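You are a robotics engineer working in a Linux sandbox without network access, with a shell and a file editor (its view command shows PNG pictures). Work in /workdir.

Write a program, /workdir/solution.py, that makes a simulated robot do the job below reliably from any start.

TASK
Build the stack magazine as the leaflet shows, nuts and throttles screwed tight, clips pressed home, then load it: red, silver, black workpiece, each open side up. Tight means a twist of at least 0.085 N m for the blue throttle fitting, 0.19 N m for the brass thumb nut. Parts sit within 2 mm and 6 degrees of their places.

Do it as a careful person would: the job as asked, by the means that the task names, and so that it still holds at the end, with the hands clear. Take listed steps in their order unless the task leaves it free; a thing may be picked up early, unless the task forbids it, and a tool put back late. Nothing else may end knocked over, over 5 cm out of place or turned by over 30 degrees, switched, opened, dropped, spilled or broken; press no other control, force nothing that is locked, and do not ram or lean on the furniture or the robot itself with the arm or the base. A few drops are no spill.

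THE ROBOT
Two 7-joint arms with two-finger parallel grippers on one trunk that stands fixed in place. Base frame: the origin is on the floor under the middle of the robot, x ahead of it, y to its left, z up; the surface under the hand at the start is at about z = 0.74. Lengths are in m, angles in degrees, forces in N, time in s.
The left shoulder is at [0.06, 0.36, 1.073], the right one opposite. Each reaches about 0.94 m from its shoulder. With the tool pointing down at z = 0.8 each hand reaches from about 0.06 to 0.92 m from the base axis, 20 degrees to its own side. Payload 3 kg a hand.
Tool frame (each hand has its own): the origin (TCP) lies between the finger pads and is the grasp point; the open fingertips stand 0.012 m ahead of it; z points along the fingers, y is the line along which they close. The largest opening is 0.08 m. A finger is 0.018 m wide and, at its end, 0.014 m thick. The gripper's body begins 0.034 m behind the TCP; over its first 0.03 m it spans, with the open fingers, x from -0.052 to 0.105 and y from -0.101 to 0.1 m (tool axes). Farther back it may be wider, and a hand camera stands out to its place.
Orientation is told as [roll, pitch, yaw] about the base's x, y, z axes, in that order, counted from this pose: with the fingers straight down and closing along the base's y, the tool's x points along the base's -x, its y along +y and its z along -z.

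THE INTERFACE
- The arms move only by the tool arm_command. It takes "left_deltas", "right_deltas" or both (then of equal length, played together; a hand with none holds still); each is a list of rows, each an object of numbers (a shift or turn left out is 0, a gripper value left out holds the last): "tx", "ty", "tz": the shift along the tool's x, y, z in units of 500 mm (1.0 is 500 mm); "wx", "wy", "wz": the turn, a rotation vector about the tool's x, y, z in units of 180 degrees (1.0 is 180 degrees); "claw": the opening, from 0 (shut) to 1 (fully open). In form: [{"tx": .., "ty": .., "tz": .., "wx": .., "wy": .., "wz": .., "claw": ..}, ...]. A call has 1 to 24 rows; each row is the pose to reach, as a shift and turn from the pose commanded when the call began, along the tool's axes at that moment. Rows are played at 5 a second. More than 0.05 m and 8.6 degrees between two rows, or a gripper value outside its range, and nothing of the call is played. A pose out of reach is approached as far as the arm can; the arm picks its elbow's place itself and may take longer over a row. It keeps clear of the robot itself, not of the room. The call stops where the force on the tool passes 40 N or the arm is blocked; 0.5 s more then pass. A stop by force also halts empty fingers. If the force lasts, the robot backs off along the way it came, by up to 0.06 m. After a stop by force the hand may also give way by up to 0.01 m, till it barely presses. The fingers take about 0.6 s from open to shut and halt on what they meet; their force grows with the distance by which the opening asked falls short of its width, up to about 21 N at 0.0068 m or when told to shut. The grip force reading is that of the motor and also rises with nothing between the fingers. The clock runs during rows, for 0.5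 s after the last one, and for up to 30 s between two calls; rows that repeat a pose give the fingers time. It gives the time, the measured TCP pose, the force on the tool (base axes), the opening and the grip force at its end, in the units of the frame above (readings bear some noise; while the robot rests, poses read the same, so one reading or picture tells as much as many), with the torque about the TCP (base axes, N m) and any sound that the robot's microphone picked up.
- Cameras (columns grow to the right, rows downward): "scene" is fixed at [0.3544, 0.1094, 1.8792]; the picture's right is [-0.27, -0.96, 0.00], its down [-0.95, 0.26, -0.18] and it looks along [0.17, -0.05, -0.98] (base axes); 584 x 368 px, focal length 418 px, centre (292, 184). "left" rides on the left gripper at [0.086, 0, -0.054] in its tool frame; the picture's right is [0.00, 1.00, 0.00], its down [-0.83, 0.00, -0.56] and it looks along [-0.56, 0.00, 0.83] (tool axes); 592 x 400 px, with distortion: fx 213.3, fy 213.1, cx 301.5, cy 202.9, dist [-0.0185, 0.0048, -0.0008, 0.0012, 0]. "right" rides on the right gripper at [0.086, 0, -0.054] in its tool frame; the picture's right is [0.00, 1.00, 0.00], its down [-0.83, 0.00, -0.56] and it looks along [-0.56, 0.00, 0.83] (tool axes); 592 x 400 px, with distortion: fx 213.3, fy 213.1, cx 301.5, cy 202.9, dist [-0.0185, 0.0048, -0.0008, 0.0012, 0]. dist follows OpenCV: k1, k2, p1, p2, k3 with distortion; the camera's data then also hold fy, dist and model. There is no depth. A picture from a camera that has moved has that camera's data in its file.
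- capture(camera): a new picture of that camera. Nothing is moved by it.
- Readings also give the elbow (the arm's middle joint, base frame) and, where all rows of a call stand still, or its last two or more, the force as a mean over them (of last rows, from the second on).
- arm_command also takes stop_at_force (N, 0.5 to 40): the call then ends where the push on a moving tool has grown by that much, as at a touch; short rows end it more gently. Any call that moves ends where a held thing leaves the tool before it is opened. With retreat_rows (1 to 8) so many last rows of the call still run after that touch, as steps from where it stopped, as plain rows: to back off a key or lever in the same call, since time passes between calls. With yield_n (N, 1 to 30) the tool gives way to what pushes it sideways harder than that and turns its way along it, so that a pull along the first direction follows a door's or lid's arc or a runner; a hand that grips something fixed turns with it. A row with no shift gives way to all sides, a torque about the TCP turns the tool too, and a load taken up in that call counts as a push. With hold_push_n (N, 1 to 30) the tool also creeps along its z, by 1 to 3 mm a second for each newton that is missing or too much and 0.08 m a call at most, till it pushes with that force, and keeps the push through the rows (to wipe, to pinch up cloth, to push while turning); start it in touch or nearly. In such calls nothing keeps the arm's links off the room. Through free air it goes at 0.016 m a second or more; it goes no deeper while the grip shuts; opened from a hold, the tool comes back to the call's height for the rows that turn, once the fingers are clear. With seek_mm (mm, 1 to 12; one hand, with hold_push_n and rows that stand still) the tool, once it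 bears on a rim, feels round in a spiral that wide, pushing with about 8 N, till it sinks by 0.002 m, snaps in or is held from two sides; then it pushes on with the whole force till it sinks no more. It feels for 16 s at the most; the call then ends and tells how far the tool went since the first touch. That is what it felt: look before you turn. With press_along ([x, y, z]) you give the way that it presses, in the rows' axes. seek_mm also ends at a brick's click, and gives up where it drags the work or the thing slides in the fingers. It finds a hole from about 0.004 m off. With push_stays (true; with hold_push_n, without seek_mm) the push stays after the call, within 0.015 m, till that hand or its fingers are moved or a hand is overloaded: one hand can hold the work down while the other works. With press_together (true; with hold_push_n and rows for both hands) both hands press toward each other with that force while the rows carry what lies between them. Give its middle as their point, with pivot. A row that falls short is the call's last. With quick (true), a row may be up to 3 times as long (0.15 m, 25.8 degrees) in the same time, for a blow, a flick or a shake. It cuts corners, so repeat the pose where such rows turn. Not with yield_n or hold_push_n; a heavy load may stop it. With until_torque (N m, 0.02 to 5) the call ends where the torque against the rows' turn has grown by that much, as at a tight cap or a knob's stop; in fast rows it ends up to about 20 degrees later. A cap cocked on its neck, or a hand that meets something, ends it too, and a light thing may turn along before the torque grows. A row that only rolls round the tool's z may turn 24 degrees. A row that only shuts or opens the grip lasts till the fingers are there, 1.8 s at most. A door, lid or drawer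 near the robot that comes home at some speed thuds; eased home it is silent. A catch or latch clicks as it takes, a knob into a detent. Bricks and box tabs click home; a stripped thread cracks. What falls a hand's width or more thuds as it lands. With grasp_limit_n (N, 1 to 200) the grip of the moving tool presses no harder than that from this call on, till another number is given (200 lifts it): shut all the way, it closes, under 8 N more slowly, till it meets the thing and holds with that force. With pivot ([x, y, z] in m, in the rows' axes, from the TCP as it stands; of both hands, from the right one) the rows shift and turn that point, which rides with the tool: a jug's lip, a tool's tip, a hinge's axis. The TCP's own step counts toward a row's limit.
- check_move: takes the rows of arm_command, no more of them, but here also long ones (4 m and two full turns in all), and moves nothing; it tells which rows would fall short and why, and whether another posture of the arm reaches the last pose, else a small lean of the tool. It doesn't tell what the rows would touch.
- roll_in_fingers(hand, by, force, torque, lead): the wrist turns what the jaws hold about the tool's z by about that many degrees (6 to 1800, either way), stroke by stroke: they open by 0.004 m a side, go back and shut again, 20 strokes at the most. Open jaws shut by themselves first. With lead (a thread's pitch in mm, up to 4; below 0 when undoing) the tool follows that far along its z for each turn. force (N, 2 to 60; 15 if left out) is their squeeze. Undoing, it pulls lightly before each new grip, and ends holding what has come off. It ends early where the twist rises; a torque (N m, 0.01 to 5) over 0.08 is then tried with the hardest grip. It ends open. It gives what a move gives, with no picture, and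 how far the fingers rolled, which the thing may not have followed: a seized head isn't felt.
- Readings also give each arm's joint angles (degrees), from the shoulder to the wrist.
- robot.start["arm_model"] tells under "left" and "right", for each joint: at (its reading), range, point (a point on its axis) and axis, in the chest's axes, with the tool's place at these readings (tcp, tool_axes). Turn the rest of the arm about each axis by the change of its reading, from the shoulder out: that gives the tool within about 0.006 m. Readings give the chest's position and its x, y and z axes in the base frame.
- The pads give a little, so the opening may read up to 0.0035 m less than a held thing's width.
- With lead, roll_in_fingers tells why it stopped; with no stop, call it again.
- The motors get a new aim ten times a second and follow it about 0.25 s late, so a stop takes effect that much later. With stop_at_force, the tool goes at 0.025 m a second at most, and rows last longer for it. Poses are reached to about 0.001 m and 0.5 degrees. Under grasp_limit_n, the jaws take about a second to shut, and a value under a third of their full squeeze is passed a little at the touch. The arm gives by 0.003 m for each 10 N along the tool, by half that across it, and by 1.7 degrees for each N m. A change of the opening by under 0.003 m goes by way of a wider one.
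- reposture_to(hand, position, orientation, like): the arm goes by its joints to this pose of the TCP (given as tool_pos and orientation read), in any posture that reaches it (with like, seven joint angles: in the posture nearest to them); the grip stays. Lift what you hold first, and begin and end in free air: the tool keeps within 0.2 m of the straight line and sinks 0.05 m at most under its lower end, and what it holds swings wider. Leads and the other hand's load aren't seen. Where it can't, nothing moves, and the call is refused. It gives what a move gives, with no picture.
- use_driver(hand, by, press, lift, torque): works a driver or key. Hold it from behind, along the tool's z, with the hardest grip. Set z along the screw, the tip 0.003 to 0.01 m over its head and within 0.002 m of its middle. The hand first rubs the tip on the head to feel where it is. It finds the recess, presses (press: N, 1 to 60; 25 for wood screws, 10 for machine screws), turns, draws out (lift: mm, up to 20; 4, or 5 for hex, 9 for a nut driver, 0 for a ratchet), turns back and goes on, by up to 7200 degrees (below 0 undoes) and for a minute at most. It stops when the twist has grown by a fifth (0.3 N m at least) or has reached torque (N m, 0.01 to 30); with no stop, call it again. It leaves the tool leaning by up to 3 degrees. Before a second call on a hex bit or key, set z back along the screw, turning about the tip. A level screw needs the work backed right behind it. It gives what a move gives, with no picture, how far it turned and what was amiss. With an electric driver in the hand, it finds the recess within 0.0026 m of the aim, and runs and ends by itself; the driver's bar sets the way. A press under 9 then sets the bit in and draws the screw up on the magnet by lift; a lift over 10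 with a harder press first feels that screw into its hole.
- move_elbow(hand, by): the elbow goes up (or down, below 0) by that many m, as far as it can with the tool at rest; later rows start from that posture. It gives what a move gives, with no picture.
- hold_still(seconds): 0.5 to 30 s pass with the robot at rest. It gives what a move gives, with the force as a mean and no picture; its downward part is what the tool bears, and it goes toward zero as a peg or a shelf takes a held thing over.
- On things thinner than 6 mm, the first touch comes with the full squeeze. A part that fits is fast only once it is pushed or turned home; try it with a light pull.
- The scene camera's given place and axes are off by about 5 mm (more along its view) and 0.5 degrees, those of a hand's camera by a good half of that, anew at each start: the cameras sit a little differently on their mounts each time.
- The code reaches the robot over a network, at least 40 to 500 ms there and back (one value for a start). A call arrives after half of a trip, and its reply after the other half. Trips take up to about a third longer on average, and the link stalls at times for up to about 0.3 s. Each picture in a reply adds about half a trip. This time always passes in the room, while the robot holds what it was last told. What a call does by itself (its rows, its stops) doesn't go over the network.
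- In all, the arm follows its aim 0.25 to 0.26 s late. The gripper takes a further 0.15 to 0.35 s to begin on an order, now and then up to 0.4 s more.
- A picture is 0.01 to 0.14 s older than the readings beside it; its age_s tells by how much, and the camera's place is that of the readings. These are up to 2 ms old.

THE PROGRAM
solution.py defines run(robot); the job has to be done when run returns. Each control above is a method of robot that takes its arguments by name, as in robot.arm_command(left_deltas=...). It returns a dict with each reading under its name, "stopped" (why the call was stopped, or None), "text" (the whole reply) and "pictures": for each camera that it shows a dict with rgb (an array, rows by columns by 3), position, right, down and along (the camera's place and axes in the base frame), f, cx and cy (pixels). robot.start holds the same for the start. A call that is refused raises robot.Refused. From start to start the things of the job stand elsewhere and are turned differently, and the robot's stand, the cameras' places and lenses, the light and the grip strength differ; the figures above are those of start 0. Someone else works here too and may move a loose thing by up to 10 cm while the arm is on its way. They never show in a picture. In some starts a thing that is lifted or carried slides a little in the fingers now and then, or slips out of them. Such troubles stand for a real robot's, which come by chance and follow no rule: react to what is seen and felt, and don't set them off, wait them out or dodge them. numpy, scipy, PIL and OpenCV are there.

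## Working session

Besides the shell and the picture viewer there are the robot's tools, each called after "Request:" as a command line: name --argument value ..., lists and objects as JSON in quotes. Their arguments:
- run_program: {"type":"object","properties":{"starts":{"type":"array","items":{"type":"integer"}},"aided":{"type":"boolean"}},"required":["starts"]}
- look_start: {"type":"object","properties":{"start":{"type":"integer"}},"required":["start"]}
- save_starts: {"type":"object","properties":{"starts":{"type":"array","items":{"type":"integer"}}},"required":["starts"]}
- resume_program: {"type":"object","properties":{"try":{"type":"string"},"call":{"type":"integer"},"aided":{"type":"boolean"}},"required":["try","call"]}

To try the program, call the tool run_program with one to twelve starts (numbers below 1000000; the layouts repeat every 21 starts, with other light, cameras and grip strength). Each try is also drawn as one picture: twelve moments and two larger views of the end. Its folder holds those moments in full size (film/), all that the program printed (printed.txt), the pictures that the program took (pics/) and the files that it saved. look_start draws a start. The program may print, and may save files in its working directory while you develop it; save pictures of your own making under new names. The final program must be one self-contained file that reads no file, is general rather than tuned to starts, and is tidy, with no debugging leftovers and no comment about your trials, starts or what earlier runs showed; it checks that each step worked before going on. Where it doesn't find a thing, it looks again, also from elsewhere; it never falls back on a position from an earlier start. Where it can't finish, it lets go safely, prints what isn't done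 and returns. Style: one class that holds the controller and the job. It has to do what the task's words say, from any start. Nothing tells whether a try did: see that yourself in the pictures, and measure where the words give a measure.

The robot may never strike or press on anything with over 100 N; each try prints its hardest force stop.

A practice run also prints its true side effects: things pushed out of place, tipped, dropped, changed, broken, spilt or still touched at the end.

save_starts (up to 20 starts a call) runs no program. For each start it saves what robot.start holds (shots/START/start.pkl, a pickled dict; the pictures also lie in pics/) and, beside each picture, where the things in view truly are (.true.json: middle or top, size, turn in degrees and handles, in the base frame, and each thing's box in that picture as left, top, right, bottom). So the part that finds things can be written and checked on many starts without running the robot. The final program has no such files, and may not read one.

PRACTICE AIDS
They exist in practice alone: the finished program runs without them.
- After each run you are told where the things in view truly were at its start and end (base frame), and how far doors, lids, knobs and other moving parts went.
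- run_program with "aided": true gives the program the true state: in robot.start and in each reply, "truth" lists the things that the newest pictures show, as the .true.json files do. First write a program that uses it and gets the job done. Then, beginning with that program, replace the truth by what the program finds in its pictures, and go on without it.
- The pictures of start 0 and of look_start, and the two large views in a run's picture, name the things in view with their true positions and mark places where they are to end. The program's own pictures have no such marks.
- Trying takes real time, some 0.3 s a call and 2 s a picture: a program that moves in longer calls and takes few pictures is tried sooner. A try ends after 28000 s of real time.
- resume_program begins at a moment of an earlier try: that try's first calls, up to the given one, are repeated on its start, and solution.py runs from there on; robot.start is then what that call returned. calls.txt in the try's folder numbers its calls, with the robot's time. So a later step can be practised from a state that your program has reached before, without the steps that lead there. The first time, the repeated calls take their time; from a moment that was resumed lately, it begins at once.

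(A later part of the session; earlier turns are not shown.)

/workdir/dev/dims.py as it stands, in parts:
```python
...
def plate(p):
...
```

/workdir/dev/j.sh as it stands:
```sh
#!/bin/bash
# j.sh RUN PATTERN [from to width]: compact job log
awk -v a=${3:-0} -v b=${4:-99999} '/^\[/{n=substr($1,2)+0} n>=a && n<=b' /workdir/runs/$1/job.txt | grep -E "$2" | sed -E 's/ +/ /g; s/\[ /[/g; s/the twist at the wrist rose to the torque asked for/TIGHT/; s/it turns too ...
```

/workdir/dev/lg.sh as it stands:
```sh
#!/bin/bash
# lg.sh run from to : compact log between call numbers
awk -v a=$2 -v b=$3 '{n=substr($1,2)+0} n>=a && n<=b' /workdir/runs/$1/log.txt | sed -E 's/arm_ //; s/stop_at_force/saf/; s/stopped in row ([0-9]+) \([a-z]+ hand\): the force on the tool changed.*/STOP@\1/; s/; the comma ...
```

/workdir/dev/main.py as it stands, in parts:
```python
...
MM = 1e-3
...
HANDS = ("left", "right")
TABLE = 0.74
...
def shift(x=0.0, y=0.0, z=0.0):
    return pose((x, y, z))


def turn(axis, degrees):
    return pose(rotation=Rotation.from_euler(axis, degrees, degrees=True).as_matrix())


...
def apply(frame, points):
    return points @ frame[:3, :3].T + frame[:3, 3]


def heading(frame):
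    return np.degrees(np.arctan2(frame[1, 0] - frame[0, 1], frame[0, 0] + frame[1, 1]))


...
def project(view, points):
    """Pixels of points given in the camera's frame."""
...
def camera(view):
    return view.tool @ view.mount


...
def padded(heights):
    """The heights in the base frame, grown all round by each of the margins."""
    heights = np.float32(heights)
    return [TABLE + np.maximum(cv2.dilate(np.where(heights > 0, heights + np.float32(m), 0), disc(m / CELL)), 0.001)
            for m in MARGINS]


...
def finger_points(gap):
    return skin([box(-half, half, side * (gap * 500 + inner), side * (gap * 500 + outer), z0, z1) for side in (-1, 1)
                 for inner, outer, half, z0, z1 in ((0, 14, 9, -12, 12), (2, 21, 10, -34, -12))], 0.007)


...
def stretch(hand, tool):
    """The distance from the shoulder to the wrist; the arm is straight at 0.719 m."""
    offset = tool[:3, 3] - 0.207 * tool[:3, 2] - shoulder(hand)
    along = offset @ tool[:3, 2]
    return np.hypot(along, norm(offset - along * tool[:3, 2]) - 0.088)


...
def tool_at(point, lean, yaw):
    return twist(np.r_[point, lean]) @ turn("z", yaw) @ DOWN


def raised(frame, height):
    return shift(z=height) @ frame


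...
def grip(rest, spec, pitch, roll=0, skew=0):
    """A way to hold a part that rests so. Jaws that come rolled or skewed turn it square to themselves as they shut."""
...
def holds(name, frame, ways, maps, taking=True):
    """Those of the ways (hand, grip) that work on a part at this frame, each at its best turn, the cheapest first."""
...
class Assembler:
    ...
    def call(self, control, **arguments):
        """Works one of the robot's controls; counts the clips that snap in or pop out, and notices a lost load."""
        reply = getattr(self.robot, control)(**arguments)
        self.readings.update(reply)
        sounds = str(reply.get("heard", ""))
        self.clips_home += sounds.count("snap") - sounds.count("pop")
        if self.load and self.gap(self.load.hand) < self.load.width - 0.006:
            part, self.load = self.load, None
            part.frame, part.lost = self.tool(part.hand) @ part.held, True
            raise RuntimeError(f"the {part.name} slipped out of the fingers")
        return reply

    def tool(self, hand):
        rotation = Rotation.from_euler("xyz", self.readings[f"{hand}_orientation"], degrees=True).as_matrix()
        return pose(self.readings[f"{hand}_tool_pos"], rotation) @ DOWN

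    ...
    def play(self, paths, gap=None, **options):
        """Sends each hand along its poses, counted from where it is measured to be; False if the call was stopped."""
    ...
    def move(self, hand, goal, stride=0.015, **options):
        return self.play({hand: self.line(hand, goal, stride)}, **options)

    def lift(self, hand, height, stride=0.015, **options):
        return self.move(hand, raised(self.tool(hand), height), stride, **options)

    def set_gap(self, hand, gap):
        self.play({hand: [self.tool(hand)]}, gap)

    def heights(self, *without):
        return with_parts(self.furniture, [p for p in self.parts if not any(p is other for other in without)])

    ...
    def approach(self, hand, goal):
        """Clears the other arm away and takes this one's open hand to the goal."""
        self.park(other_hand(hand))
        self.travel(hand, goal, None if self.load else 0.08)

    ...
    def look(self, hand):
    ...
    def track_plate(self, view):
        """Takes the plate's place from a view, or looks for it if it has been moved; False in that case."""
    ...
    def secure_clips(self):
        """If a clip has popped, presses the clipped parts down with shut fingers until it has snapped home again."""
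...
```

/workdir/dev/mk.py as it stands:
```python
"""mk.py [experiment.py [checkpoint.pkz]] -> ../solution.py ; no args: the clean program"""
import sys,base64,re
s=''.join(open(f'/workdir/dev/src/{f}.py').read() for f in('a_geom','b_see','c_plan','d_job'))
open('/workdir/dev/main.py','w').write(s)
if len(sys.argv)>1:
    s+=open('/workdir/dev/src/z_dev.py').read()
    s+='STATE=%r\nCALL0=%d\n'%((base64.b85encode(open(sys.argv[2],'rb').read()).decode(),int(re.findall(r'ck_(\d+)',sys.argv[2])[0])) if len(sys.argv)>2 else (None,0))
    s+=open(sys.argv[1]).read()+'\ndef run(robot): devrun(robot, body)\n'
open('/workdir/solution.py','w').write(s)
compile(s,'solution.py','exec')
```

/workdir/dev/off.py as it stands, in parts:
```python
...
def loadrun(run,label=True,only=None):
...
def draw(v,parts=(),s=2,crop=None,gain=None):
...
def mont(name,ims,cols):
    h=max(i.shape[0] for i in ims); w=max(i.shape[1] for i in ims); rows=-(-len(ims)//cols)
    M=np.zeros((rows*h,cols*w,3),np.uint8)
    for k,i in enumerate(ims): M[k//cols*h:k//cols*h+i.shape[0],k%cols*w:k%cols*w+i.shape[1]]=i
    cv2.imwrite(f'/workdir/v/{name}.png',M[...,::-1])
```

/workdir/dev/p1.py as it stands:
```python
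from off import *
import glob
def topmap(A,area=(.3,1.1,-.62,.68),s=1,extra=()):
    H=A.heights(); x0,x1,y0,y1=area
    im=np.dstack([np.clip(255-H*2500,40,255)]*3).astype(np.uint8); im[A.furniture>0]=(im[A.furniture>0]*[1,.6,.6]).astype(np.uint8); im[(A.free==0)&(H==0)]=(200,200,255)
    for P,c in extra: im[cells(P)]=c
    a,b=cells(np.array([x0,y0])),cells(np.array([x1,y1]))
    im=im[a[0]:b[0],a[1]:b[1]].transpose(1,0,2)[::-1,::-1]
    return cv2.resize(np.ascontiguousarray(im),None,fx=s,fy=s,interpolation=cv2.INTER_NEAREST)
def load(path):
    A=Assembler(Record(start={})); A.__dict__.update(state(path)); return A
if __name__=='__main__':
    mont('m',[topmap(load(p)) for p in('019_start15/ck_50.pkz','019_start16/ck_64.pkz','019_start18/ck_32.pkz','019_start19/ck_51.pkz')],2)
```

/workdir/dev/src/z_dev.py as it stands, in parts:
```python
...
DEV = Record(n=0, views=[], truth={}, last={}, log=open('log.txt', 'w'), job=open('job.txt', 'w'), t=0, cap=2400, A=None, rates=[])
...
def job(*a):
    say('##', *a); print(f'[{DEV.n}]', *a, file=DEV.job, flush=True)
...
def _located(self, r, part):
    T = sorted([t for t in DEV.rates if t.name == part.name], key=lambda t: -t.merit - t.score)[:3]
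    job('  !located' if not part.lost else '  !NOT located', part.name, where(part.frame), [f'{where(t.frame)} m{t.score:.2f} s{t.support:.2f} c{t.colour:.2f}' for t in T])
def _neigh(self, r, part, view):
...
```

```bash
cd /workdir/dev; for r in ../runs/0{19,20,21}_start*; do echo "$(basename $r) picks $(grep -c '  picked' $r/job.txt) | $(grep -E 'slipped out|!located|!NOT' $r/job.txt | sed -E "s/ \['.*//; s/ +/ /g; s/!! call the //; s/ slipped out of the fingers/ SLIP/; s/!located/L/; s/\[[0-9. -]+ [0-9. -]+\] -?[0-9]+//" | tr '\n' ' ' | cut -c1-230)"; done; grep -h "see sensor" ../runs/02[01]_start*/job.txt | cut -d' ' -f4-7 | tr '\n' ';' | cut -c1-900
```

```text
019_start10 picks 7 | [41] rail SLIP [59] L plate  [67] L plate  [95] L plate  [104] L plate  [122] L silver workpiece  [137] L plate  [145] L plate  [153] L plate  [161] L plate  [204] L plate  [217] L plate  [225] L plate  [233] L plate  [249] L silv
019_start15 picks 1 | 
019_start16 picks 1 | [40] rail SLIP [46] L rail  tilt 89 
019_start17 picks 5 | [296] L plate  
019_start18 picks 5 | 
019_start19 picks 2 | [116] L rail  
020_start23 picks 3 | [94] L pin  [104] L pin  [114] L pin  [124] L pin  [134] L pin  [144] L pin  [154] L pin  [164] L pin  [174] L pin  [184] L pin  [194] L pin  [204] L pin  [214] L pin  [224] L pin  [234] L pin  [244] L pin  [254] L pin  [264] L pi
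020_start24 picks 20 | [498] !NOT located red workpiece  [528] !NOT located red workpiece  [558] !NOT located red workpiece  [591] !NOT located red workpiece  [624] !NOT located red workpiece  
020_start26 picks 3 | [68] L plate  [76] L plate  [84] L plate  [92] L plate  [139] L plate  
020_start27 picks 4 | [122] L pusher  tilt 174 
020_start29 picks 25 | [58] L cylinder  [66] L cylinder  [74] L cylinder  [82] L cylinder  [208] L throttle  tilt 95 [277] L throttle  tilt 176 [305] L throttle  tilt 175 [333] L throttle  tilt 138 [361] L throttle  tilt 94 [385] L throttle  tilt 176 [4
020_start33 picks 8 | [41] L rail  [111] L plate  [141] L plate  [174] L plate  [207] L plate  [233] L plate  [261] L plate  [291] L plate  [324] L plate  [372] L plate  [402] L plate  [432] L plate  [465] L plate  [510] L plate  [540] L plate  [573] L
020_start36 picks 22 | [192] L throttle  
020_start37 picks 8 | [76] rail SLIP [84] L rail  tilt 92 [166] L plate  tilt 2 [218] L nut  
020_start39 picks 7 | [65] rail SLIP [71] L rail  [103] L plate  [111] L plate  [119] L plate  [127] L plate  [150] L plate  [169] L throttle  [177] L throttle  [185] L throttle  [193] L throttle  [201] L throttle  [212] L throttle  [254] L pusher  [26
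020_start40 picks 20 | [180] L nut  
021_start44 picks 1 | 
021_start45 picks 21 | [45] L plate  
021_start47 picks 20 | [315] L nut  
021_start48 picks 2 | [75] stop SLIP [102] L stop  
021_start50 picks 31 | [110] stop SLIP [116] L stop  [142] pusher SLIP [148] L pusher  [251] pin SLIP [257] L pin  tilt 91 [297] L pin  tilt 177 [340] L pin  tilt 87 [366] L pin  tilt 87 
021_start54 picks 19 | 
021_start57 picks 32 | [45] L plate  [160] L silver workpiece  [279] sensor SLIP [285] L sensor  tilt 90 [642] L sensor  tilt 91 [651] L sensor  tilt 89 
021_start58 picks 20 | 
021_start60 picks 12 | [162] L throttle  tilt 93 [227] L throttle  [290] L pin  tilt 13 [338] L pin  tilt 93 
021_start61 picks 1 | [58] rail SLIP [64] L rail  [80] L rail  
see sensor s0.83 c0.84;see sensor s0.84 c0.97;see sensor s0.87 c0.94;see sensor s0.89 c0.94;see sensor s0.74 c0.94;see sensor s0.76 c0.96;see sensor s0.83 c0.81;see sensor s0.74 c0.94;see sensor s0.83 c0.84;see sensor s0.83 c0.94;see sensor s0.75 c0.80;see sensor s0.84 c0.95;see sensor s0.85 c0.96;see sensor s0.84 c0.93;see sensor s0.86 c0.78;see sensor s0.81 c0.95;see sensor s0.61 c0.85;see sensor s0.81 c1.00;see sensor s0.82 c0.83;see sensor s0.68 c0.93;see sensor s0.69 c0.93;see sensor s0.77 c0.84;see sensor s0.76 c0.85;see sensor s0.63 c0.93;see sensor s0.79 c0.83;see sensor s0.69 c0.93;see sensor s0.78 c0.87;see sensor s0.66 c0.93;see sensor s0.78 c0.83;see sensor s0.80 c0.87;see sensor s0.71 c0.93;see sensor s0.62 c0.95;see sensor s0.78 c0.85;see sensor s0.72 c0.85;see sensor s0.70 c0.94;see sensor s0.69 c0.94;see sensor s0.68 c0.93;see sensor s0.70 c0.94;see sensor s0.77 c0.83;see
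```

```bash
cd /workdir/dev; export OMP_NUM_THREADS=1 OPENBLAS_NUM_THREADS=1; python - <<'E'
from p1 import *
mont('m',[topmap(load(f'021_start{s}/ck_32.pkz'),(.45,1.15,-.15,.6),1) for s in(44,61,60,58,47,48)],3)
for s in (44,45,47,48,50,54,57,58,60,61):
    os.system(f"grep -E 'plan (rail|pusher|bridge)' ../runs/021_start{s}/job.txt | grep -E 'slant [1-9]|x -?[2-6][0-9]|->' | sed -E 's/ +/ /g; s/^/{s} /'")
E
```

```text
45 [64] plan rail [889.1 322. 740. ] -2 l lean 20 x 0 slant 0 cost 24 -> [580. 160. 740.] 150
45 [114] plan pusher [629.3 245.6 740. ] -72 l lean 0 x -17 slant 0 cost 23 -> [580. 180. 740.] -90
47 [50] plan rail [922.8 315.4 740. ] 163 l lean 20 x -25 slant 0 cost 15 
47 [84] plan pusher [549.3 335.2 740. ] 106 l lean 0 x -17 slant 0 cost 20 -> [520. 240. 740.] 30
50 [50] plan rail [810.2 297.5 740. ] 96 l lean 0 x 0 slant 0 cost 16 -> [600. 200. 740.] 120
50 [481] plan bridge [ 941.7 -293.9 740. ] 77 r lean 50 x 0 slant 0 cost 40 -> [620. 240. 740.] 60
54 [51] plan rail [754.6 382.2 740. ] 90 l lean 10 x -45 slant 0 cost 28 -> [520. 140. 740.] 90
57 [64] plan rail [856.3 313.2 740. ] 92 l lean 10 x 0 slant 10 cost 29 -> [580. 140. 740.] 0
58 [49] plan rail [910.1 235. 740. ] 174 l lean 20 x -25 slant 0 cost 22 -> [500. 100. 740.] 90
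60 [49] plan rail [927.9 251.6 740. ] 107 l lean 10 x -25 slant 27 cost 40 -> [620. 100. 740.] 90
61 [51] plan rail [942.1 332.2 740. ] 106 l lean 10 x -45 slant 27 cost 55 -> [ 520. -100. 740.] 90
61 [64] plan rail [955.2 337.8 740. ] 106 l lean 30 x -66 slant 35 cost 74 -> [ 520. -100. 740.] 90
61 [72] plan rail [955. 337.7 740. ] 106 l lean 30 x -66 slant 35 cost 74 -> [ 520. -100. 740.] 90
```

View /workdir/v/m.png

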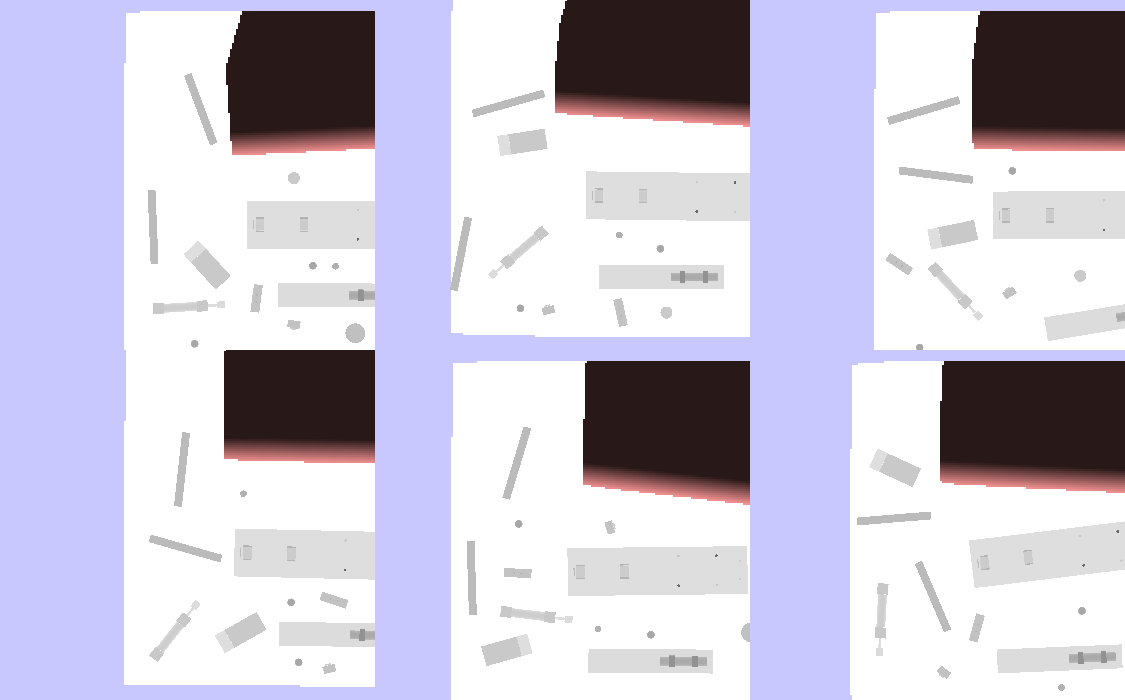

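```bash
cd /workdir/dev
cat > e7.py <<'E'
def tr(tag, name='gold guide rail'):
    job(tag, [t[1:] for t in DEV.truth[name][-2:]])
def body(A):
    part = [p for p in A.parts if p.name == 'rail'][0]
    def drag(x, y, tip, pull, push, pitches=(40, 50)):
        spot = part.frame @ shift(x, y, 0)
        spot = shift(*spot[:3, 3]) @ turn('z', heading(part.frame))
        maps = padded(A.heights(part))
        ways = [grip(np.eye(4), (0, tip, yaw, 0, 0), pitch) for yaw, pitch in product(range(0, 360, 15), pitches)]
        for w in ways: w.gap = 0.0
        found = holds('plate', spot, product(HANDS, ways), maps)
        hold = found[0]; hand = hold.hand
        goal = spot @ hold.grip.pose
        pts = apply(goal, finger_points(0.0)); low = pts[pts[:, 2] < pts[:, 2].min() + 1e-4].mean(0)
        goal = shift(*(spot[:3, 3] - low)[:2]) @ goal
        job('drag', hand, hold.cost, 'stretch', stretch(hand, goal), goal[:3, 2] * 100, goal[:3, 3] * 1e3)
        A.approach(hand, raised(goal, 0.05))
        A.move(hand, raised(goal, 0.015), gap=0, stop_at_force=6)
        A.move(hand, raised(goal, -0.003 if push else 0), 0.002, stop_at_force=2)
        A.look(hand); tr('before')
        end = shift(*pull) @ A.tool(hand)
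        if push: A.move(hand, end, 0.004, hold_push_n=push, press_along=(-A.tool(hand)[2, :3]).tolist())
        else: A.move(hand, end, 0.004, stop_at_force=8)
        A.look(hand); tr('dragged')
        A.lift(hand, 0.05, 0.01); A.look(hand); tr('after')
        t = [t for t in DEV.truth['gold guide rail'][-2:] if t[1][2] < .76][0]
        part.frame = shift(t[1][0], t[1][1], TABLE) @ turn('z', t[2])
    s = 1 if part.frame[0, 0] < 0 else -1
    drag(s * 0.06, 0, 27, (-0.03, 0, 0), 4)
    s = 1 if part.frame[0, 0] < 0 else -1
    drag(s * 0.05, 0, 27, s * 0.03 * part.frame[:3, 0], 4)
    far = 1 if part.frame[0, 1] > 0 else -1
    drag(s * 0.055, far * 0.018, 20, (-0.04, 0, 0), 0, (30, 40))
E
python mk.py e7.py ../runs/021_start61/ck_51.pkz
```

```text
(no output)
```

Request:
resume_program --try "021_start61" --call 51 --aided true

```text
start 61: the program ran to its end; ended at 161 s after 24 calls; force stops 0; side effects: none; picture: runs/022_start61/film.png
truly, at the start (base frame, m): feeder base plate middle [0.756, -0.003, 0.771], turned -91.0 degrees; gold guide rail middle [0.942, 0.332, 0.753], turned 106.0 degrees; gold guide rail middle [0.641, 0.427, 0.753], turned -11.0 degrees; white pusher middle [0.864, 0.303, 0.751], turned -82.0 degrees; orange link pin middle [0.679, 0.111, 0.756], turned -116.0 degrees; red end stop middle [0.524, 0.108, 0.756], turned 102.0 degrees; blue tube bridge middle [0.838, -0.323, 0.75], turned 134.0 degrees; clear magazine tube middle [0.684, -0.261, 0.775], turned 143.0 degrees; red workpiece middle [0.663, -0.185, 0.752], turned -12.0 degrees; silver workpiece middle [0.605, -0.262, 0.752], turned 58.0 degrees; black workpiece middle [0.576, -0.187, 0.752], turned 110.0 degrees; push cylinder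 middle [0.643, 0.313, 0.751], turned 131.0 degrees; blue throttle fitting middle [0.652, 0.028, 0.757], turned 166.0 degrees; blue throttle fitting middle [0.533, 0.308, 0.757], turned -94.0 degrees; black reed switch middle [0.595, -0.017, 0.772], turned -90.0 degrees; black reed switch middle [0.595, -0.063, 0.772], turned -90.0 degrees
truly, at the end (base frame, m): feeder base plate middle [0.756, -0.003, 0.771], turned -91.0 degrees; gold guide rail middle [0.925, 0.342, 0.748], turned 102.0 degrees; gold guide rail middle [0.726, -0.083, 0.767], turned -91.0 degrees; white pusher middle [0.864, 0.303, 0.751], turned -82.0 degrees; orange link pin middle [0.679, 0.111, 0.756], turned -116.0 degrees; red end stop middle [0.524, 0.108, 0.756], turned 102.0 degrees; blue tube bridge middle [0.838, -0.323, 0.75], turned 134.0 degrees; clear magazine tube middle [0.684, -0.261, 0.775], turned 143.0 degrees; red workpiece middle [0.663, -0.185, 0.752], turned -12.0 degrees; silver workpiece middle [0.605, -0.262, 0.752], turned 58.0 degrees; black workpiece middle [0.576, -0.187, 0.752], turned 110.0 degrees; push cylinder middle [0.643, 0.313, 0.751], turned 131.0 degrees; blue throttle fitting middle [0.652, 0.028, 0.757], turned 166.0 degrees; blue throttle fitting middle [0.533, 0.308, 0.757], turned -94.0 degrees; black reed switch middle [0.595, -0.017, 0.772], turned -90.0 degrees; black reed switch middle [0.595, -0.063, 0.772], turned -90.0 degrees
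```

```bash
cd /workdir/dev; ./lg.sh 022_start61 0 999 250 | cut -c1-230
```

```text
[51] ## drag left 6.251754464466057 stretch 0.6929463129168592 [61.8 17.5 -76.6] [925. 389.7 782. ]
[52] 128s l 23 gap: 80.0 at [925.1 388.3 831.7] [-0.3 39.8 -164.5] F [-0.3,-0.6,-0.1] M [-0.01,0.01,-0.01] gap 79.9 0.0 | q [-14,69,18,59,-60,22,-127]
[53] 130s l 3 saf: 6,gap: 0.0 at [924.6 390.6 797.4] [0.3 39.9 -164.1] F [-0.7,0.1,-0.6] M [0.0,-0.03,-0.01] gap 0.0 29.9 | q 
[54] 132s l 10 saf: 2 at [926.1 389.3 782.1] [0.2 40.3 -163.6] F [0.3,1.0,1.2] M [-0.01,0.01,0.04] gap 0.0 29.7 STOP@10
[55] ## before [([0.942,0.332,0.753],106.0,0),([0.726,-0.083,0.767],-91.0,0)]
[56] 135s l 8 hold_push_n: 4 at [896.3 390. 779.9] [0.2 40.3 -163.6] F [0.0,0.3,-0.1] M [0.02,-0.01,-0.04] gap 0.0 29.7 | q [-11,68,10,65,-65,14,-115]
[57] ## dragged [([0.926,0.335,0.748],102.0,90),([0.726,-0.083,0.767],-91.0,0)]
[58] 137s l 6 at [896.2 390.2 828.6] [0.2 40.3 -163.6] F [0.8,0.7,-0.3] M [0.0,0.0,-0.05] gap 0.0 29.7 | q [-13,62,12,70,-64,16,-117]
[59] ## after [([0.926,0.335,0.748],102.0,90),([0.726,-0.083,0.767],-91.0,0)]
[59] ## drag left 5.595010358461454 stretch 0.6874997016137817 [57.3 29.2 -76.6] [914.9 383.5 782. ]
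[60] 140s l 7 gap: 80.0 at [913.9 382.8 832.6] [0. 40. -153.2] F [0.3,-0.3,-0.3] M [0.03,0.0,0.02] gap 80.0 0.0 | q [-8,65,10,62,-60,26,-111]
[61] 142s l 3 saf: 6,gap: 0.0 at [915.3 383.8 797.1] [0. 40.1 -153.2] F [-0.2,0.1,-0.2] M [0.0,0.01,0.02] gap 0.1 32.9 | q 
[62] 144s l 10 saf: 2 at [915.2 383.7 779.8] [0. 40. -152.7] F [0.3,-0.5,0.1] M [0.02,-0.01,-0.03] gap 0.1 32.3 | q [-7,73,8,56,-60,24,-109]
[63] ## before [([0.926,0.335,0.748],102.0,90),([0.726,-0.083,0.767],-91.0,0)]
[64] 147s l 8 hold_push_n: 4 at [909. 411.5 771.2] [0.2 40.1 -152.6] F [1.0,-2.6,5.2] M [-0.03,0.0,0.04] gap 0.1 32.2 | q [-9,72,8,57,-61,22,-109]
[65] ## dragged [([0.925,0.341,0.748],102.0,90),([0.726,-0.083,0.767],-91.0,0)]
[66] 149s l 6 at [907.9 411.6 816.7] [0. 40. -152.7] F [0.6,0.9,-0.8] M [0.0,0.0,-0.02] gap 0.1 32.6 | q [-10,66,9,63,-60,23,-110]
[67] ## after [([0.925,0.342,0.748],102.0,90),([0.726,-0.083,0.767],-91.0,0)]
[67] ## drag left 6.968868957797874 stretch 0.6995316489485445 [62.9 13.4 -76.6] [930.4 399.4 775. ]
[68] 152s l 9 gap: 80.0 at [931.6 400.7 827.7] [-0.2 39.9 -168.2] F [-0.6,0.2,0.4] M [-0.04,0.0,-0.02] gap 80.0 0.1 | q [-15,71,19,56,-55,20,-136]
[69] 154s l 3 saf: 6,gap: 0.0 at [929.6 398.5 788.8] [-0.2 39.8 -168.2] F [0.1,1.0,0.3] M [-0.01,0.0,0.01] gap 0.0 21.5 | q 
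[70] 156s l 7 saf: 2 at [931.4 400.3 775.3] [0.2 40.2 -167.9] F [0.2,0.5,-0.1] M [-0.02,0.01,-0.02] gap 0.0 22.0 | q [-14,80,18,48,-55,18,-137]
[71] ## before [([0.925,0.342,0.748],102.0,90),([0.726,-0.083,0.767],-91.0,0)]
[72] 159s l 11 saf: 8 at [891.5 399.6 774.4] [0.2 40.2 -168. ] F [-0.1,-0.2,-0.1] M [-0.01,-0.02,0.0] gap 0.0 21.3 | q [-13,69,10,66,-62,10,-122]
[73] ## dragged [([0.925,0.342,0.748],102.0,90),([0.726,-0.083,0.767],-91.0,0)]
[74] 161s l 6 at [892.5 400.3 826. ] [0.2 40.1 -167.9] F [0.2,0.7,0.8] M [-0.01,0.03,0.05] gap 0.0 21.7 | q [-15,62,12,72,-60,12,-125]
[75] ## after [([0.925,0.342,0.748],102.0,90),([0.726,-0.083,0.767],-91.0,0)]
[75] ## end 1 sim 161.3 real 26
```

```bash
cd /workdir/dev; python - <<'E'
s=open('e7.py').read()
i=s.index("    s = 1 if part.frame[0, 0] < 0")
s=s[:i]+'''    for x, pull, tip in ((0.055, 0.03, 19), (0.0, 0.02, 19)):
        s = 1 if part.frame[0, 0] < 0 else -1
        far = 1 if part.frame[0, 1] > 0 else -1
        drag(s * x, far * 0.02, tip, -far * pull * part.frame[:3, 1] * 1.2, 0, (40, 50))
'''
open('e7.py','w').write(s)
E
python mk.py e7.py ../runs/021_start61/ck_51.pkz
```

```text
(no output)
```

Request:
resume_program --try "021_start61" --call 51 --aided true

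```text
start 61: the program ran to its end; ended at 149 s after 17 calls; force stops 0; side effects: none; picture: runs/023_start61/film.png
truly, at the start (base frame, m): feeder base plate middle [0.756, -0.003, 0.771], turned -91.0 degrees; gold guide rail middle [0.942, 0.332, 0.753], turned 106.0 degrees; gold guide rail middle [0.641, 0.427, 0.753], turned -11.0 degrees; white pusher middle [0.864, 0.303, 0.751], turned -82.0 degrees; orange link pin middle [0.679, 0.111, 0.756], turned -116.0 degrees; red end stop middle [0.524, 0.108, 0.756], turned 102.0 degrees; blue tube bridge middle [0.838, -0.323, 0.75], turned 134.0 degrees; clear magazine tube middle [0.684, -0.261, 0.775], turned 143.0 degrees; red workpiece middle [0.663, -0.185, 0.752], turned -12.0 degrees; silver workpiece middle [0.605, -0.262, 0.752], turned 58.0 degrees; black workpiece middle [0.576, -0.187, 0.752], turned 110.0 degrees; push cylinder middle [0.643, 0.313, 0.751], turned 131.0 degrees; blue throttle fitting middle [0.652, 0.028, 0.757], turned 166.0 degrees; blue throttle fitting middle [0.533, 0.308, 0.757], turned -94.0 degrees; black reed switch middle [0.595, -0.017, 0.772], turned -90.0 degrees; black reed switch middle [0.595, -0.063, 0.772], turned -90.0 degrees
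truly, at the end (base frame, m): feeder base plate middle [0.756, -0.003, 0.771], turned -91.0 degrees; gold guide rail middle [0.906, 0.315, 0.753], turned 118.0 degrees; gold guide rail middle [0.726, -0.083, 0.767], turned -91.0 degrees; white pusher middle [0.863, 0.303, 0.751], turned -81.0 degrees; orange link pin middle [0.679, 0.111, 0.756], turned -116.0 degrees; red end stop middle [0.524, 0.108, 0.756], turned 102.0 degrees; blue tube bridge middle [0.838, -0.323, 0.75], turned 134.0 degrees; clear magazine tube middle [0.684, -0.261, 0.775], turned 143.0 degrees; red workpiece middle [0.663, -0.185, 0.752], turned -12.0 degrees; silver workpiece middle [0.605, -0.262, 0.752], turned 58.0 degrees; black workpiece middle [0.576, -0.187, 0.752], turned 110.0 degrees; push cylinder middle [0.643, 0.313, 0.751], turned 131.0 degrees; blue throttle fitting middle [0.652, 0.028, 0.757], turned 166.0 degrees; blue throttle fitting middle [0.533, 0.308, 0.757], turned -94.0 degrees; black reed switch middle [0.595, -0.017, 0.772], turned -90.0 degrees; black reed switch middle [0.595, -0.063, 0.772], turned -90.0 degrees
```

```bash
cd /workdir/dev; ./lg.sh 023_start61 0 999 250 | cut -c1-200
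```

```text
[51] ## drag left 13.713893251032912 stretch 0.7080390154362659 [76.6 1.1 -64.3] [943. 390.5 773.6]
[52] 128s l 24 gap: 80.0 at [943.5 390.5 839.9] [0. 49.7 -179.4] F [0.9,0.4,0.0] M [0.0,0.06,0.02] gap 79.9 0.0 | q [-18,76,23,53,-60,7,-144]
[53] 129s l 2 gap: 80.0 at [943.2 391.6 824.1] [0. 49.7 -179.3] F [-1.1,0.2,-0.9] M [0.0,0.02,-0.04] gap 79.9 0.0 | q 
[54] 131s l 3 saf: 6,gap: 0.0 at [943.6 387.9 787.7] [-0.3 50.2 -179.5] F [-0.2,0.3,-0.1] M [0.02,0.03,0.02] gap 0.0 30.1 | q 
[55] 133s l 8 saf: 2 at [942.9 391.4 774.4] [-0.3 50.1 -179. ] F [0.3,0.1,-0.1] M [0.0,0.02,-0.03] gap 0.0 29.8 | q [-15,88,23,40,-58,6,-148]
[56] ## before [([0.942,0.332,0.753],106.0,0),([0.726,-0.083,0.767],-91.0,0)]
[57] 136s l 10 saf: 8 at [908.6 381.5 775.3] [-0.2 50.1 -178.9] F [0.6,1.5,2.7] M [-0.02,0.0,0.01] gap 0.0 30.2 | q [-12,76,7,55,-74,-2,-117]
[58] ## dragged [([0.922,0.325,0.753],122.0,0),([0.726,-0.083,0.767],-91.0,0)]
[59] 138s l 6 at [909.1 381.5 824.1] [-0.3 50. -179. ] F [-0.3,-0.6,-0.1] M [0.02,0.04,-0.02] gap 0.0 29.2 | q [-13,69,9,63,-73,-1,-119]
[60] ## after [([0.922,0.325,0.753],122.0,0),([0.726,-0.083,0.767],-91.0,0)]
[60] ## drag left 9.450934902977712 stretch 0.7061552902824183 [64.2 2.2 -76.6] [938.1 335.6 774. ]
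[61] 141s l 8 gap: 80.0 at [936.9 336. 825.3] [0.6 40. -177.9] F [0.5,0.2,0.1] M [0.02,0.03,0.02] gap 79.9 0.0 | q [-16,75,29,54,-58,20,-146]
[62] 143s l 3 saf: 6,gap: 0.0 at [938. 333.9 787.6] [-0.2 40.2 -177.9] F [-0.4,0.2,0.2] M [-0.01,0.0,0.03] gap 0.2 32.7 | q 
[63] 145s l 7 saf: 2 at [938.5 337. 774.7] [0.1 39.6 -177.8] F [-0.1,0.1,0.0] M [-0.05,0.01,0.01] gap 0.2 32.1 | q [-13,84,28,44,-56,20,-149]
[64] ## before [([0.922,0.325,0.753],122.0,0),([0.726,-0.083,0.767],-91.0,0)]
[65] 147s l 6 saf: 8 at [918.9 325.3 778.2] [0.3 40. -178. ] F [1.3,1.4,5.5] M [-0.06,-0.01,0.01] gap 0.2 32.2 | q [-13,77,23,56,-60,15,-139]
[66] ## dragged [([0.906,0.315,0.754],119.0,0),([0.726,-0.083,0.767],-91.0,0)]
[67] 149s l 6 at [920.2 326.2 824.2] [0.1 39.8 -178.2] F [-0.2,-0.6,-0.2] M [0.0,-0.03,0.0] gap 0.2 32.4 | q [-15,70,24,61,-60,17,-140]
[68] ## after [([0.906,0.315,0.753],118.0,0),([0.726,-0.083,0.767],-91.0,0)]
[68] ## end 1 sim 149.2 real 18
```

```bash
cd /workdir/dev; ./j.sh 021_start54 '==' | head -9; cat > e8.py <<'E'
def body(A):
    hand = 'left'
    def tr(tag): job(tag, DEV.truth['push cylinder'][-1][1:], DEV.truth['feeder base plate'][-1][1:], 'clips', A.clips_home, 'F', A.readings['left_ft_force'], A.readings.get('heard'))
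    def at(u):
        frame = A.plate.frame @ shift(u * MM, 0, 0.0424 + 0.012)
        goal = tool_at(frame[:3, 3], (0, 0, 0), 0)
        A.approach(hand, raised(goal, 0.03))
        A.move(hand, raised(goal, 0.004), 0.008, gap=0, stop_at_force=6)
        A.move(hand, raised(goal, -0.003), 0.001, stop_at_force=2)
    def fix():
        if A.clips_home < 1:
            A.lift(hand, 0.03); A.secure_clips(); tr('secured'); return True
    for u in (-154, -66):
        at(u)
        for f in (6, 10, 14, 19, 25):
            A.play({hand: [A.tool(hand)] * 10}, hold_push_n=f); tr(f'press {u} {f}')
            if fix(): break
        A.lift(hand, 0.03)
    for u, d in ((-154, (0.002, 0, 0)), (-154, (0, 0.002, 0)), (-66, (0, -0.002, 0))):
        at(u)
        A.play({hand: [A.tool(hand)] * 6}, hold_push_n=8)
        for k in range(4):
            A.move(hand, shift(*d) @ A.tool(hand), 0.0005, hold_push_n=8); tr(f'rub {u} {d} {k}')
            if fix(): break
        A.lift(hand, 0.03)
        A.track_plate(A.look(hand))
    # pull up
    goal = tool_at((A.plate.frame @ shift(-0.11, 0, 0.0354))[:3, 3], (0, 0, 0), heading(A.plate.frame))
    A.approach(hand, raised(goal, 0.04)); A.move(hand, goal, 0.005, gap=0.03, stop_at_force=6); A.set_gap(hand, 0); tr('gripped')
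    for k in range(7):
        A.lift(hand, 0.001, 0.001); tr(f'pull {k}')
        if A.clips_home < 1: break
    A.set_gap(hand, 0.03); A.lift(hand, 0.04)
E
python mk.py e8.py ../runs/021_start54/ck_$(./j.sh 021_start54 '== 5' | sed -E 's/\[([0-9]+).*/\1/').pkz; ./j.sh 021_start54 '== 5'
```

```text
[32] == 0 rail t=57
[51] == 1 rail t=131
[82] == 2 stop t=190
[99] == 3 pusher t=218
[119] == 4 cylinder t=252
[135] == 5 throttle t=279
[163] == 6 throttle t=410
[188] == 6 throttle t=504
[207] == 7 pin t=568
[135] == 5 throttle t=279
```

Request:
resume_program --try "021_start54" --call 135 --aided true

```text
start 54: the program ran to its end; ended at 393 s after 60 calls; force stops 0; side effects: none; picture: runs/024_start54/film.png
truly, at the start (base frame, m): feeder base plate middle [0.747, 0.084, 0.771], turned -91.0 degrees; gold guide rail middle [0.755, 0.382, 0.753], turned -91.0 degrees; gold guide rail middle [0.889, 0.39, 0.753], turned 180.0 degrees; white pusher middle [0.71, 0.365, 0.751], turned -90.0 degrees; orange link pin middle [0.519, 0.026, 0.756], turned 109.0 degrees; red end stop middle [0.532, 0.286, 0.756], turned 26.0 degrees; blue tube bridge middle [0.81, -0.207, 0.75], turned -96.0 degrees; clear magazine tube middle [0.562, -0.07, 0.775], turned -74.0 degrees; red workpiece middle [0.846, 0.164, 0.752], turned -24.0 degrees; silver workpiece middle [0.813, -0.319, 0.752], turned 116.0 degrees; black workpiece middle [0.586, -0.195, 0.752], turned 79.0 degrees; push cylinder middle [0.601, 0.366, 0.751], turned -90.0 degrees; blue throttle fitting middle [0.653, -0.036, 0.757], turned 2.0 degrees; blue throttle fitting middle [0.66, 0.224, 0.757], turned -74.0 degrees; black reed switch middle [0.603, 0.079, 0.772],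 turned -87.0 degrees; black reed switch middle [0.606, 0.033, 0.772], turned -87.0 degrees
truly, at the end (base frame, m): feeder base plate middle [0.747, 0.085, 0.771], turned -91.0 degrees; gold guide rail middle [0.775, 0.005, 0.767], turned -91.0 degrees; gold guide rail middle [0.716, 0.005, 0.767], turned 89.0 degrees; white pusher middle [0.746, 0.076, 0.765], turned -91.0 degrees; red end stop middle [0.744, -0.08, 0.77], turned 89.0 degrees; blue tube bridge middle [0.81, -0.207, 0.75], turned -96.0 degrees; clear magazine tube middle [0.562, -0.07, 0.775], turned -74.0 degrees; red workpiece middle [0.846, 0.164, 0.752], turned -24.0 degrees; silver workpiece middle [0.813, -0.319, 0.752], turned 116.0 degrees; black workpiece middle [0.586, -0.195, 0.752], turned 79.0 degrees; push cylinder middle [0.749, 0.177, 0.773], turned -91.0 degrees; blue throttle fitting middle [0.653, -0.036, 0.757], turned 2.0 degrees; blue throttle fitting middle [0.66, 0.224, 0.757], turned -74.0 degrees; black reed switch middle [0.603, 0.079, 0.772], turned -87.0 degrees; black reed switch middle [0.606, 0.033, 0.772], turned -87.0 degrees; green light sensor middle [0.645, 0.289, 0.752], turned -1.0 degrees
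```

```bash
cd /workdir/dev; ./j.sh 024_start54 '.' 0 999 170;  ./lg.sh 021_start54 178 188 260 | grep -v '##'
```

```text
[139] press -154 6 ([0.749, 0.177, 0.772], -91.0, 0) ([0.747, 0.085, 0.771], -91.0, 0) clips 1 F [-2.5, 0.6, 6.0] None
[140] press -154 10 ([0.749, 0.177, 0.772], -91.0, 0) ([0.747, 0.085, 0.771], -91.0, 0) clips 1 F [-4.5, 0.5, 10.0] None
[141] press -154 14 ([0.749, 0.177, 0.772], -91.0, 0) ([0.747, 0.085, 0.771], -91.0, 0) clips 1 F [-6.0, 2.2, 13.2] None
[142] press -154 19 ([0.749, 0.177, 0.772], -91.0, 0) ([0.747, 0.085, 0.771], -91.0, 0) clips 1 F [-9.5, 2.0, 19.0] None
[143] press -154 25 ([0.749, 0.177, 0.772], -91.0, 0) ([0.747, 0.085, 0.771], -91.0, 0) clips 1 F [-12.9, 1.9, 24.3] None
[148] press -66 6 ([0.749, 0.177, 0.771], -91.0, 0) ([0.747, 0.085, 0.771], -91.0, 0) clips 1 F [-2.5, 1.2, 5.6] None
[149] press -66 10 ([0.749, 0.177, 0.771], -91.0, 0) ([0.747, 0.085, 0.771], -91.0, 0) clips 1 F [-4.4, 0.8, 8.4] None
[150] press -66 14 ([0.749, 0.177, 0.771], -91.0, 0) ([0.747, 0.085, 0.771], -91.0, 0) clips 1 F [-5.4, 3.2, 14.8] None
[151] press -66 19 ([0.749, 0.177, 0.771], -91.0, 0) ([0.747, 0.085, 0.771], -91.0, 0) clips 1 F [-7.5, 3.4, 18.6] None
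[152] press -66 25 ([0.749, 0.177, 0.771], -91.0, 0) ([0.747, 0.085, 0.771], -91.0, 0) clips 1 F [-11.9, 4.7, 26.1] None
[158] rub -154 (.002, 0, 0) 0 ([0.749, 0.177, 0.772], -91.0, 0) ([0.747, 0.085, 0.771], -91.0, 0) clips 1 F [-4.7, 0.9, 8.1] None
[159] rub -154 (.002, 0, 0) 1 ([0.749, 0.177, 0.772], -91.0, 0) ([0.747, 0.085, 0.771], -91.0, 0) clips 1 F [-9.2, -0.2, 9.6] None
[160] rub -154 (.002, 0, 0) 2 ([0.749, 0.177, 0.772], -91.0, 0) ([0.747, 0.085, 0.771], -91.0, 0) clips 1 F [-6.7, 0.5, 8.4] None
[161] rub -154 (.002, 0, 0) 3 ([0.749, 0.177, 0.772], -91.0, 0) ([0.747, 0.085, 0.771], -91.0, 0) clips 1 F [-6.2, 0.4, 7.5] None
[163] plate plate s0.49 c0.98 #1 d [-0.3 0.4 0. 0. 0. -0.2]
[168] rub -154 (0, .002, 0) 0 ([0.749, 0.177, 0.772], -91.0, 0) ([0.747, 0.085, 0.771], -91.0, 0) clips 1 F [-3.1, -2.3, 7.9] None
[169] rub -154 (0, .002, 0) 1 ([0.749, 0.177, 0.772], -91.0, 0) ([0.747, 0.085, 0.771], -91.0, 0) clips 1 F [-2.8, -4.8, 7.9] None
[170] rub -154 (0, .002, 0) 2 ([0.749, 0.177, 0.772], -91.0, 0) ([0.747, 0.085, 0.771], -91.0, 0) clips 1 F [-1.9, -7.4, 8.6] None
[171] rub -154 (0, .002, 0) 3 ([0.749, 0.177, 0.772], -91.0, 0) ([0.747, 0.085, 0.771], -91.0, 0) clips 1 F [-2.6, -7.8, 10.2] None
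[173] plate plate s0.49 c0.98 #1 d [-0.4 -0.1 0. 0. 0. -0.1]
[178] rub -66 (0, -.002, 0) 0 ([0.749, 0.177, 0.771], -91.0, 0) ([0.747, 0.085, 0.771], -91.0, 0) clips 1 F [-5.0, 2.9, 7.2] None
[179] rub -66 (0, -.002, 0) 1 ([0.749, 0.177, 0.771], -91.0, 0) ([0.747, 0.085, 0.771], -91.0, 0) clips 1 F [-5.6, 5.5, 8.2] None
[180] rub -66 (0, -.002, 0) 2 ([0.749, 0.177, 0.771], -91.0, 0) ([0.747, 0.085, 0.771], -91.0, 0) clips 1 F [-1.4, 6.0, 5.8] None
[181] rub -66 (0, -.002, 0) 3 ([0.749, 0.177, 0.771], -91.0, 0) ([0.747, 0.085, 0.771], -91.0, 0) clips 1 F [-3.6, 7.2, 8.9] None
[183] plate plate s0.51 c0.97 d [-0.3 0.5 0. 0. 0. 0.2]
[186] gripped ([0.749, 0.177, 0.771], -91.0, 0) ([0.747, 0.085, 0.771], -91.0, 0) clips 1 F [-0.3, 0.3, 0.4] None
[187] pull 0 ([0.749, 0.177, 0.771], -91.0, 0) ([0.747, 0.085, 0.771], -91.0, 0) clips 1 F [-2.3, -0.5, 0.2] None
[188] pull 1 ([0.749, 0.177, 0.771], -91.0, 0) ([0.747, 0.085, 0.771], -91.0, 0) clips 1 F [-2.6, -0.5, -2.6] None
[189] pull 2 ([0.749, 0.177, 0.771], -91.0, 0) ([0.747, 0.085, 0.771], -91.0, 0) clips 1 F [-1.8, -1.3, -5.1] None
[190] pull 3 ([0.749, 0.177, 0.772], -91.0, 0) ([0.747, 0.085, 0.771], -91.0, 0) clips 1 F [-0.7, -2.4, -9.6] None
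[191] pull 4 ([0.749, 0.177, 0.773], -92.0, 0) ([0.747, 0.085, 0.771], -91.0, 0) clips 1 F [-0.9, -2.0, -9.4] None
[192] pull 5 ([0.749, 0.177, 0.773], -92.0, 0) ([0.747, 0.085, 0.772], -91.0, 0) clips 1 F [0.0, -1.1, -9.0] None
[193] heard pop
[193] pull 6 ([0.75, 0.178, 0.78], -91.0, 0) ([0.747, 0.085, 0.771], -91.0, 0) clips 0 F [-0.3, -0.2, -1.6] pop
[195] end 5 sim 392.4 real 124
[178] 438s l 4 at [746.8 150.7 838.8] [-0.1 -1.2 -61.2] F [-0.2,0.1,-0.4] M [0.0,0.02,-0.03] gap 25.6 0.2 | q 
[179] 440s l 3 gap: 80.0 at [747.4 151.7 867.8] [-0.1 -1.2 -61.2] F [-1.3,0.7,-0.3] M [-0.03,-0.03,0.03] gap 79.8 0.1 | q 
[181] 442s l 6 gap: 80.0 at [748.4 150.6 830.5] [0.1 -0.2 -61.8] F [0.5,0.4,0.5] M [0.0,-0.01,0.03] gap 79.8 0.0 | q [7,48,12,84,-12,49,-39]
[182] 444s l 4 saf: 6,gap: 30.0 at [747.5 151.6 812.6] [-0.1 0.1 -62.3] F [0.4,0.0,-0.4] M [0.0,0.03,0.01] gap 30.6 0.1 | q 
[183] 445s l 4 saf: 6 at [747.7 151.3 801.2] [-0.1 0.2 -61.8] F [-0.3,0.1,-0.5] M [0.01,0.01,-0.02] gap 30.6 0.1 | q 
[184] 446s l 1 saf: 6 at [746.5 151.5 800.2] [-0.1 0.1 -61.8] F [0.4,-0.4,-0.7] M [-0.03,-0.01,-0.02] gap 30.6 0.0 | q 
[185] 499s roll l 0 by: 720,force: 60,torque: 0.115,lead: 0.8 at [746.6 149.5 799.5] [-0.5 0.1 -62. ] F [0.0,0.9,0.5] M [0.02,0.02,0.03] gap 27.7 0.0 heard: pop fingers rolled: 720.0 strokes: 6 | q [9,51,10,83,-10,48,-40]
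[186] 501s l 1 gap: 30.0 at [746.6 149.4 799.5] [-0.5 0.1 -62. ] F [0.1,0.2,0.3] M [-0.01,-0.02,0.0] gap 30.1 0.1 | q 
[187] 502s l 4 at [745.2 149. 829.3] [-0.5 0.1 -62. ] F [-0.1,-0.1,-0.7] M [-0.02,0.0,-0.03] gap 30.1 0.0 | q 
[188] 504s l 3 gap: 80.0 at [746.3 149.8 858.6] [-0.5 0. -62. ] F [-0.1,1.1,0.6] M [-0.04,0.01,0.01] gap 80.0 0.0 | q 
```

```bash
cd /workdir/dev; export OMP_NUM_THREADS=1 OPENBLAS_NUM_THREADS=1; python - <<'E'
from off import *
D,V=loadrun('021_start57',only=[271,287,301,303,319,473,475,551,553,570,581,583,599,607])
ims=[]
T=D['truth']['green light sensor']
for v in V:
    t=min(T,key=lambda t:abs(t[0]-v.n)); p=project(v,apply(inv(camera(v)),np.array(t[1]))).astype(int)
    x0,y0=np.clip(p-45,0,[500,300]); im=draw(v,[],3,(x0,y0,x0+90,y0+90)); cv2.putText(im,f'{t[1][2]} {t[2]} {t[3]}',(40,14),0,.45,(255,255,255),1); ims.append(im)
mont('m',ims,5)
E
```

```text
(no output)
```

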